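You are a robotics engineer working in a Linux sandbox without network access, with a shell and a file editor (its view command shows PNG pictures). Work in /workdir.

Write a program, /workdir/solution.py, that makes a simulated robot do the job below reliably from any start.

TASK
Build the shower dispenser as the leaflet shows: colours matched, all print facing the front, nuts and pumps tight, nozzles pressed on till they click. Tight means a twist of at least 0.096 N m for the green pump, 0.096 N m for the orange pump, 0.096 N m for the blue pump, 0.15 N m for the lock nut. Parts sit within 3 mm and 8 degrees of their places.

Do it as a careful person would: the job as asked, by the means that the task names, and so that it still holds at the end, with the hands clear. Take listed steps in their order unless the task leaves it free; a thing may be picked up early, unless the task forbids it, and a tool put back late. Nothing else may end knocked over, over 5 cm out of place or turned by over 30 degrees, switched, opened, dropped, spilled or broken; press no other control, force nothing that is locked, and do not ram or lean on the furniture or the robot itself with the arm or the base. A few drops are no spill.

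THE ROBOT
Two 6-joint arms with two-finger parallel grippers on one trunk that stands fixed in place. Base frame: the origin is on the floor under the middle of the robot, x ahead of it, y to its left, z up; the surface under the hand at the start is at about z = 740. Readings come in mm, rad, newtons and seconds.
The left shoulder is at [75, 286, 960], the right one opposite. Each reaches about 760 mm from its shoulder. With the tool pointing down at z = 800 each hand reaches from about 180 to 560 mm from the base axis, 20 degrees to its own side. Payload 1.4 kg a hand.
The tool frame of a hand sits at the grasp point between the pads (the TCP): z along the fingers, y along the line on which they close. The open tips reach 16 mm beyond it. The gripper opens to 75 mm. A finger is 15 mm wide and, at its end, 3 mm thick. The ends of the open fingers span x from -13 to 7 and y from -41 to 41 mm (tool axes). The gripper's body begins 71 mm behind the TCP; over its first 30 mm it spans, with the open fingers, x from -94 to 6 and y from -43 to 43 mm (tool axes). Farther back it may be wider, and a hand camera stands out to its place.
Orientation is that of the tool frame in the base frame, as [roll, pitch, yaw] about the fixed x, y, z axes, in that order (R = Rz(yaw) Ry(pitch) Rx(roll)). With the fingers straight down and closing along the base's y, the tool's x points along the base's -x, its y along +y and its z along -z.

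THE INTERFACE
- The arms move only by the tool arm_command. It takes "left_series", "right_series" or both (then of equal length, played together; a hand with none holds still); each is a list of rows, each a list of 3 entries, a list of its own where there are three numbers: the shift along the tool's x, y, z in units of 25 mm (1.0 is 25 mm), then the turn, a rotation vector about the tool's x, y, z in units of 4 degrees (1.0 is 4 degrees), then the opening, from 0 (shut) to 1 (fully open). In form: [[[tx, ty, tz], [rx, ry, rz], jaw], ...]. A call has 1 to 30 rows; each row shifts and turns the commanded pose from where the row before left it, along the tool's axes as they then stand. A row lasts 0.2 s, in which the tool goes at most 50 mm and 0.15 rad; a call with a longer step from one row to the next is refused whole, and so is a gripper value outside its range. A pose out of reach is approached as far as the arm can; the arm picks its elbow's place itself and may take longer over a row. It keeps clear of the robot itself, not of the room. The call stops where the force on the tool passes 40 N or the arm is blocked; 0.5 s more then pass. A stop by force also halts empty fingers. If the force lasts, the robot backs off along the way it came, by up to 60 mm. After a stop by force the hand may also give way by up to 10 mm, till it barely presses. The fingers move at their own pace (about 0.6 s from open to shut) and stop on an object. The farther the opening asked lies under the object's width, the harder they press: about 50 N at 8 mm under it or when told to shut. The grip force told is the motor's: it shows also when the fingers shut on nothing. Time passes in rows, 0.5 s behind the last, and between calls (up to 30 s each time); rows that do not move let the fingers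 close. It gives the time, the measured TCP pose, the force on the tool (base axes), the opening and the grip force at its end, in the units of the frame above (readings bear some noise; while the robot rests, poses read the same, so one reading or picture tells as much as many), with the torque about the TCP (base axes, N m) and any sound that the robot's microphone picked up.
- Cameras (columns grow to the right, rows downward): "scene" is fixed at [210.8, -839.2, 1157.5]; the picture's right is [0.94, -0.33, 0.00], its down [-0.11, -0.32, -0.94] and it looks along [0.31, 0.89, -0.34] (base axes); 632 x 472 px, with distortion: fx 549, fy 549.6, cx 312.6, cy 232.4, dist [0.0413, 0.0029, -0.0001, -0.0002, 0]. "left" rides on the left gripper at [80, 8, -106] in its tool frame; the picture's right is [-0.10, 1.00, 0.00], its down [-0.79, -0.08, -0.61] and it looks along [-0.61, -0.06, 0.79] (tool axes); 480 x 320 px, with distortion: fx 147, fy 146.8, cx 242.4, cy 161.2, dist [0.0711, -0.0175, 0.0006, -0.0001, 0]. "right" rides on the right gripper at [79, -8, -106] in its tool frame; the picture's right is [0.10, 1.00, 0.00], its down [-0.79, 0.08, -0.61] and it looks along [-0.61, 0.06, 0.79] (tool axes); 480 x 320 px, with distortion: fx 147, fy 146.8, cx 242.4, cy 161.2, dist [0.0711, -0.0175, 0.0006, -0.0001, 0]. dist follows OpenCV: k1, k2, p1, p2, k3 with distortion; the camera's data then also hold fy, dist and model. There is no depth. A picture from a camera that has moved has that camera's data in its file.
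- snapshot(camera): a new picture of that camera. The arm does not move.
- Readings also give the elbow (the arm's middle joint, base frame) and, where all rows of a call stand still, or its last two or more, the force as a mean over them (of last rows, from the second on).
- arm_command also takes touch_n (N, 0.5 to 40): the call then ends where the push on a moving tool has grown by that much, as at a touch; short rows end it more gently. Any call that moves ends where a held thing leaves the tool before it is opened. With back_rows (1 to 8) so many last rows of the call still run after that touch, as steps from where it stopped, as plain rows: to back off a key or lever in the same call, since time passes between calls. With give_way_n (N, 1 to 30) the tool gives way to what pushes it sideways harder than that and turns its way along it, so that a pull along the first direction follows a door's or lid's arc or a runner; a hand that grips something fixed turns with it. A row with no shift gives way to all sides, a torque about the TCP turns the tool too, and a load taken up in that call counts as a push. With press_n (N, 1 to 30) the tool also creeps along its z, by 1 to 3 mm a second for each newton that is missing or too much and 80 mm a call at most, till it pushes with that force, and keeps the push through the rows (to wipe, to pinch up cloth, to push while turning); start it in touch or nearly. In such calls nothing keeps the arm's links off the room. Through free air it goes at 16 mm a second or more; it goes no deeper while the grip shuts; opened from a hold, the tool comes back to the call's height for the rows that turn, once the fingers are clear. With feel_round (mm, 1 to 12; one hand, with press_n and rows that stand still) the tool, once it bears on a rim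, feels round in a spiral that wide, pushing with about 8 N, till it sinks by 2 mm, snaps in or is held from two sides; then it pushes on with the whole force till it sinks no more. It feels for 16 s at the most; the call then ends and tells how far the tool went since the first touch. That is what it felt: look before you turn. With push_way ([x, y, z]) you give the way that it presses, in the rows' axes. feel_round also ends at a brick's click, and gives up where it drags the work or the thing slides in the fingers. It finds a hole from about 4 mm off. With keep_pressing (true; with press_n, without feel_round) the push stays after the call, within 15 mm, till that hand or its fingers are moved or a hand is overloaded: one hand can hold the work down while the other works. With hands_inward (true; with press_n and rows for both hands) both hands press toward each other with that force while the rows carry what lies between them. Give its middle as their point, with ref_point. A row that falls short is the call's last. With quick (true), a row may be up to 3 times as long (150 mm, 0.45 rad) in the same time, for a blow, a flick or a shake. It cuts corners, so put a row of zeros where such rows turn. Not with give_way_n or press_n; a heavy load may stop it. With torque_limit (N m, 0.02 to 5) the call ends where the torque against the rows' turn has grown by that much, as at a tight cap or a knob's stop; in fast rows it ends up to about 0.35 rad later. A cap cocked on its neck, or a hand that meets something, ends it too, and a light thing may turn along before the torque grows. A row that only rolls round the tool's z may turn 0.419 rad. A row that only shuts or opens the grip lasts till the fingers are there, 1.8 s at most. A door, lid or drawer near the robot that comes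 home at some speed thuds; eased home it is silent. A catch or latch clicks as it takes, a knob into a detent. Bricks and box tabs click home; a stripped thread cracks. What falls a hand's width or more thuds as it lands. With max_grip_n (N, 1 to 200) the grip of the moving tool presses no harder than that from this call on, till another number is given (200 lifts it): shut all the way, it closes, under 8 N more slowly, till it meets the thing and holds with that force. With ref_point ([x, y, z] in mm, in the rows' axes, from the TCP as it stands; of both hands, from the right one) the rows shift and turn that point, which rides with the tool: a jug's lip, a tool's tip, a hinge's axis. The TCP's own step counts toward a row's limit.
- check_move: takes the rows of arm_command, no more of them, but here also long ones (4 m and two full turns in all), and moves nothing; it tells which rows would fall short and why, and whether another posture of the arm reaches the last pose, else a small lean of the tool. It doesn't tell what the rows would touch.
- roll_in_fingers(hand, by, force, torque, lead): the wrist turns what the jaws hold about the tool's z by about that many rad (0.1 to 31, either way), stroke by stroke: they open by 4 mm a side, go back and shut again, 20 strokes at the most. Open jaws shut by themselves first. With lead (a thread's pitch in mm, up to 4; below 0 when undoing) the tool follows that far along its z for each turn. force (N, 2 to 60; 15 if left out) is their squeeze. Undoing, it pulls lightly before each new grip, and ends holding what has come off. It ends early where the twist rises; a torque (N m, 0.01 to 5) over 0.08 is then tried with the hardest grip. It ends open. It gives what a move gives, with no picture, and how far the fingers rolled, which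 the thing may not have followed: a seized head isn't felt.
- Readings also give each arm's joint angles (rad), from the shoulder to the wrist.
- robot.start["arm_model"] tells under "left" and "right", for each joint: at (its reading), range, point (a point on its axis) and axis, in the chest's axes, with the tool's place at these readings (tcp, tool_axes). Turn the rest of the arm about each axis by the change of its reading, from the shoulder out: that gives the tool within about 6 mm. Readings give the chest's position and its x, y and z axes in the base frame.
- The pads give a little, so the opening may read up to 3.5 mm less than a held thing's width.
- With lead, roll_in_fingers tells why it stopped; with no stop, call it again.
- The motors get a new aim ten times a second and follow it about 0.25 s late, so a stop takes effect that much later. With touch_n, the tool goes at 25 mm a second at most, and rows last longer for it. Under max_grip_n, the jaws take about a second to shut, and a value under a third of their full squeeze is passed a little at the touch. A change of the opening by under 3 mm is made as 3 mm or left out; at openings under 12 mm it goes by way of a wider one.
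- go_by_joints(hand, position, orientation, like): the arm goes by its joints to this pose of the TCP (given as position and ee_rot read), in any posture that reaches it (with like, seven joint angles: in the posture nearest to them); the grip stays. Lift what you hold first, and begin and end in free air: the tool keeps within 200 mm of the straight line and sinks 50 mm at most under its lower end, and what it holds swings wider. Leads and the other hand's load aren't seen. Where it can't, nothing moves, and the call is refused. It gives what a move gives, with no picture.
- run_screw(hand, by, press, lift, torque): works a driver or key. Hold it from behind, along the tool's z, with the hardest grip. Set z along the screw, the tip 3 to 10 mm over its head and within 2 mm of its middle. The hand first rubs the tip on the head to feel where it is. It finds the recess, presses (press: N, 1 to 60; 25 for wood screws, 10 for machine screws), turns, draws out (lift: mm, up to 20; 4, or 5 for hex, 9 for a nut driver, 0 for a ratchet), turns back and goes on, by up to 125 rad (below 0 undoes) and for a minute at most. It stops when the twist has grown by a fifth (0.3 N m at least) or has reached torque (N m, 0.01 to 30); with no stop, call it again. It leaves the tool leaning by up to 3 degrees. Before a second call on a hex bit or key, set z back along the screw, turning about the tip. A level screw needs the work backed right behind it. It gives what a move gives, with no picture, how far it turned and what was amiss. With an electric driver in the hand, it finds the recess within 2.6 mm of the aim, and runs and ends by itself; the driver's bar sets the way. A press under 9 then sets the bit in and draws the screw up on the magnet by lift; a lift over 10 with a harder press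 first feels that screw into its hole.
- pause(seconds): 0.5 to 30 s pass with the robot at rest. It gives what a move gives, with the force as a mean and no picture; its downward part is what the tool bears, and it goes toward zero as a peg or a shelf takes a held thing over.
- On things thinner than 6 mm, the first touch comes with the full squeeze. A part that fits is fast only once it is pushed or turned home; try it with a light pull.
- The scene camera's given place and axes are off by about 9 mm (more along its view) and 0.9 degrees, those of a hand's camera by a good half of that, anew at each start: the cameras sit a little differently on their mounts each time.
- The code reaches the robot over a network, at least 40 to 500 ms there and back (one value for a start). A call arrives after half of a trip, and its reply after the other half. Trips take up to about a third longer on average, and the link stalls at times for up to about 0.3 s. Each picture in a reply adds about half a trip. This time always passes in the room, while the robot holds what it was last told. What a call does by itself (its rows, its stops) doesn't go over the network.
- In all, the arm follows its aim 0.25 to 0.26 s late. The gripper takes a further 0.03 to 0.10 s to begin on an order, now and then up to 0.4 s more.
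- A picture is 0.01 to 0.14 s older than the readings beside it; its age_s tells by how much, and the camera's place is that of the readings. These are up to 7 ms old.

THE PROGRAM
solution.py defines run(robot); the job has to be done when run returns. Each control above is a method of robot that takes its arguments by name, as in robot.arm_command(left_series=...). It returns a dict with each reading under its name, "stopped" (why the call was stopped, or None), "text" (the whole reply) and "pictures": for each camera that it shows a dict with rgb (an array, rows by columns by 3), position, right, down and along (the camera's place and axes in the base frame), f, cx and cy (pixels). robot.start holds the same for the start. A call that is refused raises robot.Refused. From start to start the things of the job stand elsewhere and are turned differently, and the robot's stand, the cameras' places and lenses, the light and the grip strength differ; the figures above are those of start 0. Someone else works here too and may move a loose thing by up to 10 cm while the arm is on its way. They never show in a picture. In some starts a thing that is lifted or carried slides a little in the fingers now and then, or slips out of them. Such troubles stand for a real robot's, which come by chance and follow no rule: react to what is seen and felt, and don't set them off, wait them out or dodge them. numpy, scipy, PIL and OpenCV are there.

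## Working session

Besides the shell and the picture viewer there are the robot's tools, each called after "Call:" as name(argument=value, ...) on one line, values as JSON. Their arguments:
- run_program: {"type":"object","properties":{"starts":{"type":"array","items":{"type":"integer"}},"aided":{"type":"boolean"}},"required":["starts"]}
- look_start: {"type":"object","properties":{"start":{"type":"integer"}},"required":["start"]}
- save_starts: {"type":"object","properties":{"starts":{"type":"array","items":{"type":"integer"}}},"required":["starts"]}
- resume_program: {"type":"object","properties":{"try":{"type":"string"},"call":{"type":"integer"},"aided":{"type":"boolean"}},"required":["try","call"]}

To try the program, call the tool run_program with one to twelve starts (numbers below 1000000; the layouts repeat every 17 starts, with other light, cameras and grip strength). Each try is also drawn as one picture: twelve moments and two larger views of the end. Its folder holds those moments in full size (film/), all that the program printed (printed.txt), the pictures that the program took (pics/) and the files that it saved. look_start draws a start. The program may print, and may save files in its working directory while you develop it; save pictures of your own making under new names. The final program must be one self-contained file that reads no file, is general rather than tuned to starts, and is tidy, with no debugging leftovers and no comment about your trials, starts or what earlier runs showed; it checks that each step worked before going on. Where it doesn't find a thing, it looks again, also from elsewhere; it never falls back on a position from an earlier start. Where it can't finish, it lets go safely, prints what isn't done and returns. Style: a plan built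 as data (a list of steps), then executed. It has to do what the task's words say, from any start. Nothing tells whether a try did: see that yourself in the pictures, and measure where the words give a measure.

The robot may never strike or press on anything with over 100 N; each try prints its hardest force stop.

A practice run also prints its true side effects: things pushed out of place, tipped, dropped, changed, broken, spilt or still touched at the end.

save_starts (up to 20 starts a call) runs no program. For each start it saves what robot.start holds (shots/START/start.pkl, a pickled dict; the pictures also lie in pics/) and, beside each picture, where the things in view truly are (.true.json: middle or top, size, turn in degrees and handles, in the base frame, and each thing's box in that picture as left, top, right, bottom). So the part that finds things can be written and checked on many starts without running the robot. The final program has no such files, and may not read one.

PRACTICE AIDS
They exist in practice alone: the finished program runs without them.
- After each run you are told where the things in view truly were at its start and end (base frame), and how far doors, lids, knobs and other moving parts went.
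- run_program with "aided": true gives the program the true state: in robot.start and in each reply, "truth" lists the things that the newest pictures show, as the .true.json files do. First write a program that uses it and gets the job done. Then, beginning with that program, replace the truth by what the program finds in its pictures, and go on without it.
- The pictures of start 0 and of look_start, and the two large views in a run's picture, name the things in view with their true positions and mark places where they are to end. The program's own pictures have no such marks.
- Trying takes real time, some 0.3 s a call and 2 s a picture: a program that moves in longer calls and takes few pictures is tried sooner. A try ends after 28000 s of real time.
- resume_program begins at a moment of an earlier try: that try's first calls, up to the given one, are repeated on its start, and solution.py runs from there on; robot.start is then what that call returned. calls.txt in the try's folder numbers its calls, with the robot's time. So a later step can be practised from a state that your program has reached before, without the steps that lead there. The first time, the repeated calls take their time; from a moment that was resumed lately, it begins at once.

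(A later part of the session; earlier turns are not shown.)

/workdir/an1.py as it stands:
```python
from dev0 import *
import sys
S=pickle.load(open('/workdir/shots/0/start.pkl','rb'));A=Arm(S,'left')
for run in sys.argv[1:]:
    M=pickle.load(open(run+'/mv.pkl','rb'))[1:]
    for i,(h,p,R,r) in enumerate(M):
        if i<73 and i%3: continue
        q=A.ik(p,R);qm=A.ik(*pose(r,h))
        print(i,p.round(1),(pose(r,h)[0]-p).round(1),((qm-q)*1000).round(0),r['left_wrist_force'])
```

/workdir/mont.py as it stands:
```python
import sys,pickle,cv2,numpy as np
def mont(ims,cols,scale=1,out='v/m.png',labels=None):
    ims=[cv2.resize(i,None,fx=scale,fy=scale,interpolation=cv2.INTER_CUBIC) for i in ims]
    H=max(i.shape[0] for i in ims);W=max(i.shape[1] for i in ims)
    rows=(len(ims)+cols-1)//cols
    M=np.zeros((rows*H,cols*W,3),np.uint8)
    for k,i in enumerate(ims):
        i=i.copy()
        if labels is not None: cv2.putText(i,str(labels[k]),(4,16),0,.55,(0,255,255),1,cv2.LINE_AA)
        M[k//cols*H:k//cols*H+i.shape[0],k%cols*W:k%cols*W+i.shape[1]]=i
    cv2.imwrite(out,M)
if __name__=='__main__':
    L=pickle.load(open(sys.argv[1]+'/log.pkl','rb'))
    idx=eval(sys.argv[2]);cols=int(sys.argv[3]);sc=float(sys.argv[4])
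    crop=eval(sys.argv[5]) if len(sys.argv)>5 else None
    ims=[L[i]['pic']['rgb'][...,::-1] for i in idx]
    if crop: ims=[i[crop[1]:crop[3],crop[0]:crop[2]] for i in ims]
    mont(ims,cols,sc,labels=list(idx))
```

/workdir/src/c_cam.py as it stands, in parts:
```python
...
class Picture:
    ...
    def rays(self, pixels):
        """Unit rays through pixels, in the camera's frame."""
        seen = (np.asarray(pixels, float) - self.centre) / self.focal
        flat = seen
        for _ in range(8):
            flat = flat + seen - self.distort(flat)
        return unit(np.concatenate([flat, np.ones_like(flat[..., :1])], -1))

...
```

View /workdir/v/m.png

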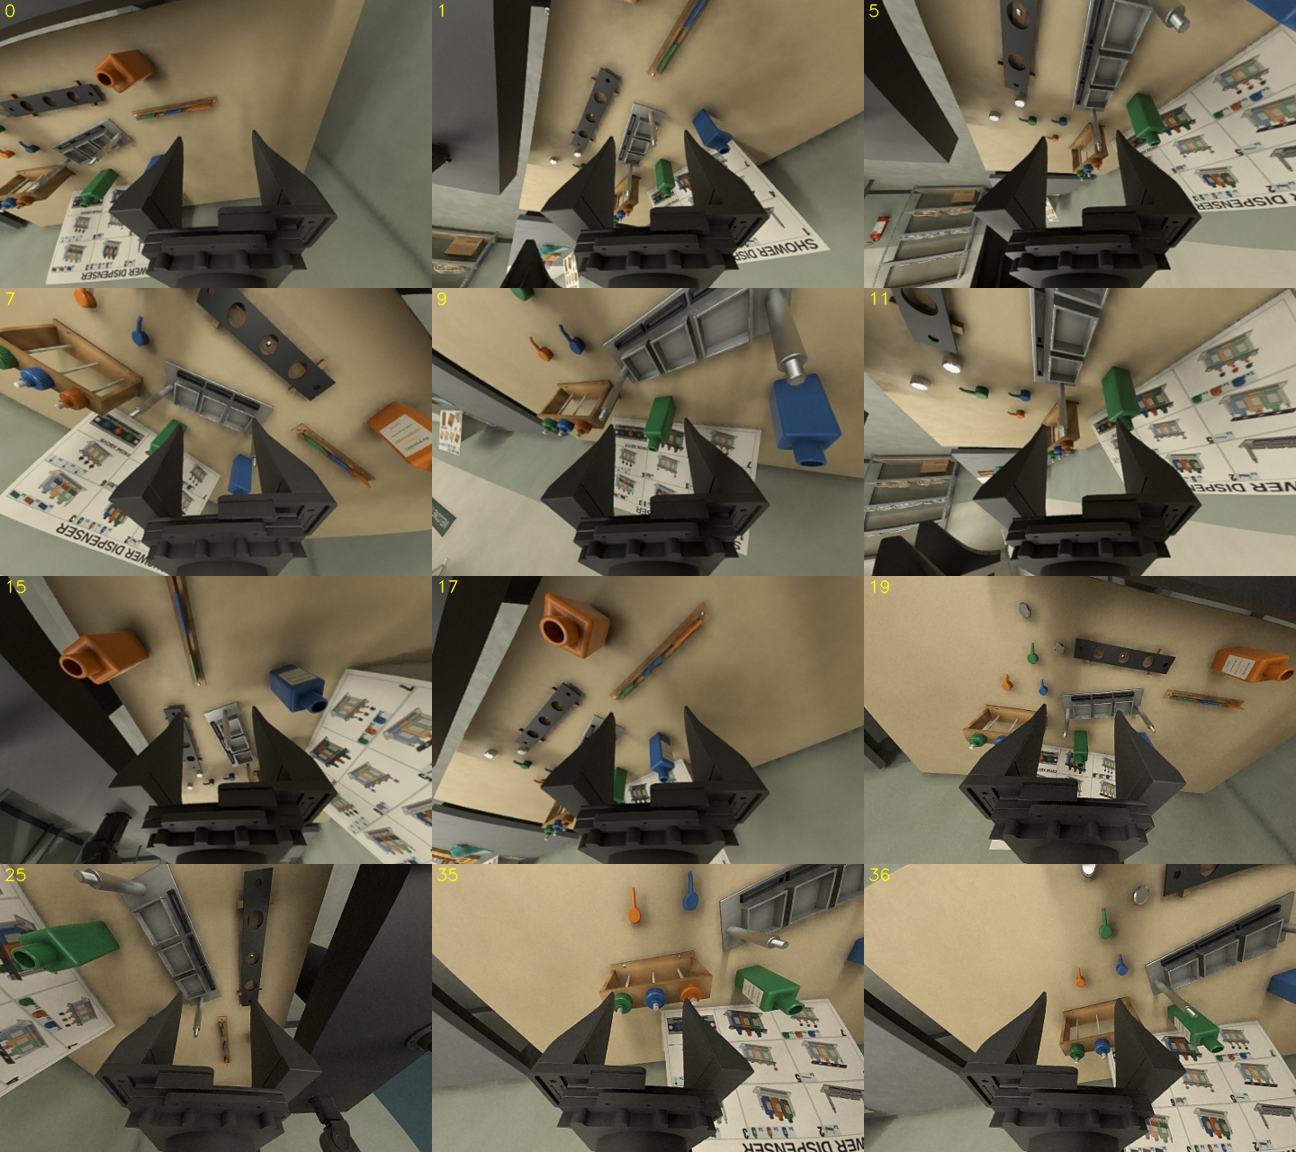

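```bash
cd /workdir; mkdir -p old; mv an1.py an2.py t[0-9]*.py old/; cp -r src old/src0
cat > src/a_base.py <<'E'
import itertools

import cv2
import numpy as np
from scipy.spatial import ConvexHull
from scipy.spatial.transform import Rotation

cv2.setNumThreads(1)

TABLE = 740.0
DEG = np.pi / 180
X, Y, Z = np.eye(3)
COLOURS = ("green", "orange", "blue")


class Trouble(Exception):
    """A step did not go as planned."""


# ---------------------------------------------------------------- poses
# Poses are 4 x 4 matrices in mm; most helpers also take whole arrays of them.

def norm(vector):
    return np.linalg.norm(vector, axis=-1)


def unit(vector):
    return vector / (norm(vector)[..., None] + 1e-12)


def wrap(angle):
    return (angle + np.pi) % (2 * np.pi) - np.pi


def turn(vector):
    """The rotation matrix of a rotation vector."""
    vector = np.asarray(vector, float)
    return Rotation.from_rotvec(vector.reshape(-1, 3)).as_matrix().reshape(vector.shape[:-1] + (3, 3))


def turn_of(matrix):
    """The rotation vector of a rotation matrix or a pose."""
    flat = np.array(matrix[..., :3, :3]).reshape(-1, 3, 3)
    return Rotation.from_matrix(flat).as_rotvec().reshape(matrix.shape[:-2] + (3,))


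def about(axis, angle):
    return turn(np.asarray(angle, float)[..., None] * axis)


def frame(position=(0, 0, 0), rotation=np.eye(3)):
    pose = np.zeros(np.broadcast_shapes(np.shape(position)[:-1], rotation.shape[:-2]) + (4, 4))
    pose[..., :3, :3], pose[..., :3, 3], pose[..., 3, 3] = rotation, position, 1
    return pose


def spun(axis, degrees):
    return frame(rotation=about(axis, np.asarray(degrees) * DEG))


def inverse(pose):
    back = pose[..., :3, :3].swapaxes(-1, -2)
    return frame(-(back @ pose[..., :3, 3:])[..., 0], back)


def apply(pose, points):
    points = np.asarray(points, float)
    if points.ndim == 1:
        return pose[..., :3, :3] @ points + pose[..., :3, 3]
    return points @ pose[..., :3, :3].swapaxes(-1, -2) + pose[..., None, :3, 3]


def nudged(pose, step):
    """The pose shifted by step[:3] and turned about its own origin by step[3:], in outer axes."""
    return frame(pose[..., :3, 3] + step[..., :3], turn(step[..., 3:]) @ pose[..., :3, :3])


def shifted(pose, shift):
    return frame(pose[..., :3, 3] + shift, pose[..., :3, :3])


def step_between(start, end):
    rotation = end[..., :3, :3] @ start[..., :3, :3].swapaxes(-1, -2)
    return np.concatenate([end[..., :3, 3] - start[..., :3, 3], turn_of(rotation)], -1)


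def between(start, end, shares):
    return nudged(start, np.asarray(shares)[..., None] * step_between(start, end))


def yaw_of(pose):
    return np.arctan2(pose[..., 1, 0], pose[..., 0, 0])


def tilt_of(pose):
    return np.arccos(np.clip(pose[..., 2, 2], -1, 1))


def lever(offset):
    """Turns a small step about one point into the same step about a point at this offset."""
    matrix = np.eye(6)
    matrix[:3, 3:] = np.cross(np.eye(3), offset).T
    return matrix


def grid(*axes):
    return np.stack(np.meshgrid(*axes, indexing="ij"), -1).reshape(-1, len(axes))
E
cat > src/b_shape.py <<'E'


# ---------------------------------------------------------------- shapes

class Solid:
    """The convex hull of some points, in one paint; only drawn ones have edges to look for."""

    def __init__(self, points, paint, drawn=True):
        hull = ConvexHull(points)
        self.paint, self.drawn = paint, drawn
        self.corners = hull.points[hull.vertices]
        self.planes = np.unique(hull.equations.round(5), axis=0)
        self.centre = (hull.min_bound + hull.max_bound) / 2
        self.radius = norm(self.corners - self.centre).max()
        self.triangles = hull.points[hull.simplices]
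        normals = hull.equations[:, :3]
        self.edges = np.array([
            [*hull.points[np.delete(hull.simplices[face], k)], normals[face], normals[other]]
            for face, others in enumerate(hull.neighbors) for k, other in enumerate(others)
            if face < other and normals[face] @ normals[other] < 0.9999])

    def skin(self, spacing):
        """Points all over the surface, about this far apart."""
        points = [self.corners]
        for a, b, c in self.triangles:
            count = int(max(norm(b - a), norm(c - a)) / spacing * 1.5) + 2
            shares = grid(*[np.linspace(0, 1, count)] * 2)
            points.append(a + shares[shares.sum(1) < 1.001] @ [b - a, c - a])
        points = np.vstack(points)
        return points[np.unique((points / spacing).round(), axis=0, return_index=True)[1]]


def outline(width, depth, rounding):
    """Corners of a rectangle with rounded corners."""
    angles = (np.arange(16) + 0.5) * np.pi / 8
    round_ = np.c_[np.cos(angles), np.sin(angles)]
    return np.sign(round_) * [width / 2 - rounding, depth / 2 - rounding] + 1.01 * rounding * round_


def block(paint, x, y, z, width, depth, rounding=0.0, bevel=(0, 0), drawn=True):
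    """An upright prism from z[0] to z[1]; bevel rounds its foot and its top."""
    points = []
    for height, sign, size in zip(z, (1, -1), bevel):
        for inset, rise in ((size, 0), (0.3 * size, 0.3 * size), (0, size)):
            edge = outline(width - 2 * inset, depth - 2 * inset, max(rounding - inset, 0))
            points += [[x + a, y + b, height + sign * rise] for a, b in edge]
    return Solid(np.unique(points, axis=0), paint, drawn)


def rod(paint, x, y, z, diameter, bevel=(0, 0), drawn=True):
    return block(paint, x, y, z, diameter, diameter, diameter / 2, bevel, drawn)


def rim(x, y, z, diameter):
    """The edge of a round hole in an upward face, in the form of a solid's edges."""
    points = np.c_[outline(diameter, diameter, diameter / 2) + [x, y], np.full(16, z)]
    return np.array([[a, b, Z, -Z] for a, b in zip(points, np.roll(points, 1, 0))])


class Shape:
    """Convex solids, and the rims of holes in them."""

    def __init__(self, solids, rims=()):
        self.solids = solids
        self.corners = np.vstack([solid.corners for solid in solids])
        self.middle = (self.corners.min(0) + self.corners.max(0)) / 2
        self.radius = norm(self.corners - self.middle).max()
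        self.centres = np.array([solid.centre for solid in solids])
        self.radii = np.array([solid.radius for solid in solids])
        self.paints = np.array([PAINTS.index(solid.paint) for solid in solids])
        outer = [solid.edges for solid in solids if solid.drawn]
        self.edges = np.vstack([np.zeros((0, 4, 3)), *outer, *rims])
        self.is_rim = np.arange(len(self.edges)) >= sum(map(len, outer))

    def cast(self, origin, rays):
        """Distance along each unit ray to this shape, and the paint that it meets."""
        depth, paint = np.full(len(rays), np.inf), np.zeros(len(rays), int)
        to_centre = self.centres - origin
        reach = np.sqrt(np.maximum((to_centre ** 2).sum(1) - self.radii ** 2, 0))
        near = rays @ to_centre.T >= np.where(reach > 0, reach, -np.inf)
        for k in np.flatnonzero(near.any(0)):
            rows, planes = np.flatnonzero(near[:, k]), self.solids[k].planes
            slope = rays[rows] @ planes[:, :3].T
            slope[slope == 0] = 1e-12
            cross = -(planes[:, :3] @ origin + planes[:, 3]) / slope
            enter = np.where(slope < 0, cross, -np.inf).max(1)
            leave = np.where(slope > 0, cross, np.inf).min(1)
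            hit = (enter < leave) & (enter > 0) & (enter < depth[rows])
            depth[rows[hit]], paint[rows[hit]] = enter[hit], self.paints[k]
        return depth, paint

    def lines(self, eye):
        """Ends of the edges that may show from the eye, and which of them are rims."""
        start, end, first, second = self.edges.transpose(1, 0, 2)
        faces = [((eye - start) * normal).sum(1) > 0 for normal in (first, second)]
        crease = ((first * second).sum(1) < 0.5) & faces[0] & faces[1]
        keep = np.where(self.is_rim, faces[0], (faces[0] != faces[1]) | crease)
        return start[keep], end[keep], self.is_rim[keep]
E
sed -i 's/^COLOURS = .*/&\nPAINTS = ("table", "steel", "white", "black", "wood") + COLOURS/' src/a_base.py
rm src/c_cam.py
cat > src/c_kin.py <<'E'


# ---------------------------------------------------------------- kinematics
# Joint angles here are yaw, three pitches, the wrist's bend and its roll, alike for both arms.

SHOULDER, UPPER_ARM, FOREARM, WRIST = 20.0, 264.0, np.array([245.0, 0, 60.0]), 74.0
TCP = np.array([44.0, 0, 166.3])
DOWN = np.diag([-1.0, 1, -1])
LOWEST = np.array([-2.4, -1.53, -1.15, -3.1, -1.53, -2.05])
HIGHEST = np.array([2.4, 2.05, 1.48, -0.04, 1.53, 2.05])
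STIFFNESS = np.array([80.0, 80, 80, 10, 10, 10])


def chain(root, q):
    """The tool's pose, and a point on each joint's axis with that axis."""
    yaw = about(Z, q[..., 0])
    upper, fore, wrist = (yaw @ about(Y, q[..., 1:k].sum(-1)) for k in (2, 3, 4))
    bend = wrist @ about(X, q[..., 4])
    tool = bend @ about(Z, q[..., 5]) @ DOWN
    links = [root + 0 * yaw[..., 0], yaw[..., 0] * SHOULDER, upper[..., 2] * UPPER_ARM,
             fore @ FOREARM, wrist[..., 2] * -WRIST, 0 * yaw[..., 0]]
    points = np.cumsum(np.stack(links, -2), -2)
    axes = np.stack([yaw[..., 2], *[yaw[..., 1]] * 3, wrist[..., 0], bend[..., 2]], -2)
    return frame(points[..., 5, :] + tool @ TCP, tool), points, axes


def joints_for(root, pose):
    """Joint angles that give the tool this pose; out of reach, the elbow's is beyond its range."""
    x, y, z = np.moveaxis(apply(pose, -TCP) - root, -1, 0)
    yaw = np.arctan2(y, x)
    hand = about(Z, -yaw) @ pose[..., :3, :3] @ DOWN
    pitch = np.arctan2(hand[..., 0, 2], hand[..., 2, 2])
    bend = -np.arcsin(np.clip(hand[..., 1, 2], -1, 1))
    roll = np.arctan2(hand[..., 1, 0], hand[..., 1, 1])
    out, up = np.hypot(x, y) - SHOULDER + WRIST * np.sin(pitch), z + WRIST * np.cos(pitch)
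    span = np.hypot(out, up)
    corner = (UPPER_ARM ** 2 + span ** 2 - FOREARM @ FOREARM) / (2 * UPPER_ARM * span)
    upper = np.arctan2(out, up) - np.arccos(np.clip(corner, -1, 1))
    fore = np.arctan2(out - UPPER_ARM * np.sin(upper), up - UPPER_ARM * np.cos(upper))
    fore = (fore - np.arctan2(FOREARM[0], FOREARM[2]) + 2) % (2 * np.pi) - 2
    return np.stack([yaw, upper, fore - upper, pitch - fore, bend, roll], -1)


def leeway(q):
    """How far each set of joint angles stays inside the joints' ranges."""
    return np.minimum(q - LOWEST, HIGHEST - q).min(-1)


def weight_torques(root, q):
    """Roughly what the arm's own weight puts on each joint, in N m."""
    tool, points, axes = chain(root, q)
    middles = (points[..., 1:4, :] + points[..., 2:5, :]) / 2
    centres = [*np.moveaxis(middles, -2, 0), apply(tool, [-36, 0, -120])]
    torques = np.zeros(q.shape)
    for centre, newtons, joints in zip(centres, (13, 10, 4.5, 11), (2, 3, 4, 6)):
        moments = (np.cross(centre[..., None, :] - points, -Z * newtons / 1000) * axes).sum(-1)
        torques[..., :joints] += moments[..., :joints]
    return torques


def load_torques(root, q, wrench, point=None):
    """The joint torques with which the tool exerts a force (N) at a point, and a torque (N m)."""
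    tool, points, axes = chain(root, q)
    point = tool[..., :3, 3] if point is None else point
    arms = (point[..., None, :] - points) / 1000
    return ((np.cross(arms, wrench[..., None, :3]) + wrench[..., None, 3:]) * axes).sum(-1)
E
cat > lib.py <<'E'
import os,glob
os.environ.setdefault('OMP_NUM_THREADS','1');os.environ.setdefault('OPENBLAS_NUM_THREADS','1')
for _f in sorted(glob.glob(os.environ.get('SRC','/workdir/src')+'/*.py')):
    exec(compile(open(_f).read(),_f,'exec'))
import pickle,json,time,sys
np.set_printoptions(precision=2,suppress=True,linewidth=200)
from mont import mont
E
python3 - <<'E'
from lib import *
L=pickle.load(open('runs/006_start1/log.pkl','rb'))
for l in L[:38:6]:
    h=l['cam'];r=l['read'];root=np.array([60,300 if h=='left' else -300,960.])
    T=frame(r[h+'_position'],Rotation.from_euler('xyz',r[h+'_ee_rot']).as_matrix());q=joints_for(root,T)
    print(h,q,r[h+'_joint angles'],np.abs(chain(root,q)[0]-T).max(),weight_torques(root,q))
t=time.time();Q=np.random.uniform(LOWEST,HIGHEST,(100000,6));T=chain(root,Q)[0];t1=time.time();q=joints_for(root,T);print(t1-t,time.time()-t1,(np.abs(q-Q).max(1)<1e-6).mean())
E
```

```text
left [-0.18  0.05  0.12 -0.18 -0.    0.14] [0.178, 0.051, 0.0, 1.695, 1.388, 1.571, 0.145] 1.1368683772161603e-13 [ 0.    5.51  5.08 -0.08  0.01 -0.  ]
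left [-0.95  0.97 -0.96 -0.37 -0.02  0.8 ] [0.949, 0.967, 0.0, 0.606, 1.208, 1.553, 0.805] 1.1368683772161603e-13 [ 0.   12.44  5.5   0.47  0.07 -0.02]
left [-0.97  1.01 -0.96 -0.59  0.02 -0.73] [0.972, 1.009, 0.0, 0.614, 0.981, 1.595, -0.73] 1.1368683772161603e-13 [ 0.   12.94  5.78  0.7  -0.06  0.03]
left [-0.7   0.34  0.07 -0.39  0.   -1.26] [0.703, 0.337, 0.0, 1.641, 1.18, 1.571, -1.264] 1.1368683772161603e-13 [ 0.    7.85  5.05 -0.05 -0.08 -0.  ]
right [ 0.46  0.36  0.03 -0.38  0.   -0.01] [0.459, 0.356, 0.0, 1.597, 1.19, 1.567, 0.003] 2.842170943040401e-14 [ 0.    7.98  5.03 -0.09 -0.    0.  ]
right [ 0.36  0.09  0.47 -1.16  0.    0.  ] [0.363, 0.093, 0.0, 2.046, 0.408, 1.569, -0.003] 2.2737367544323206e-13 [ 0.    6.44  5.66  0.76 -0.   -0.  ]
right [-0.41  0.35  0.05 -0.39 -0.    0.  ] [-0.415, 0.353, 0.0, 1.62, 1.178, 1.574, -0.002] 4.440892098500626e-16 [ 0.    7.91  5.01 -0.1   0.   -0.  ]
0.14517927169799805 0.03206348419189453 0.78406
```

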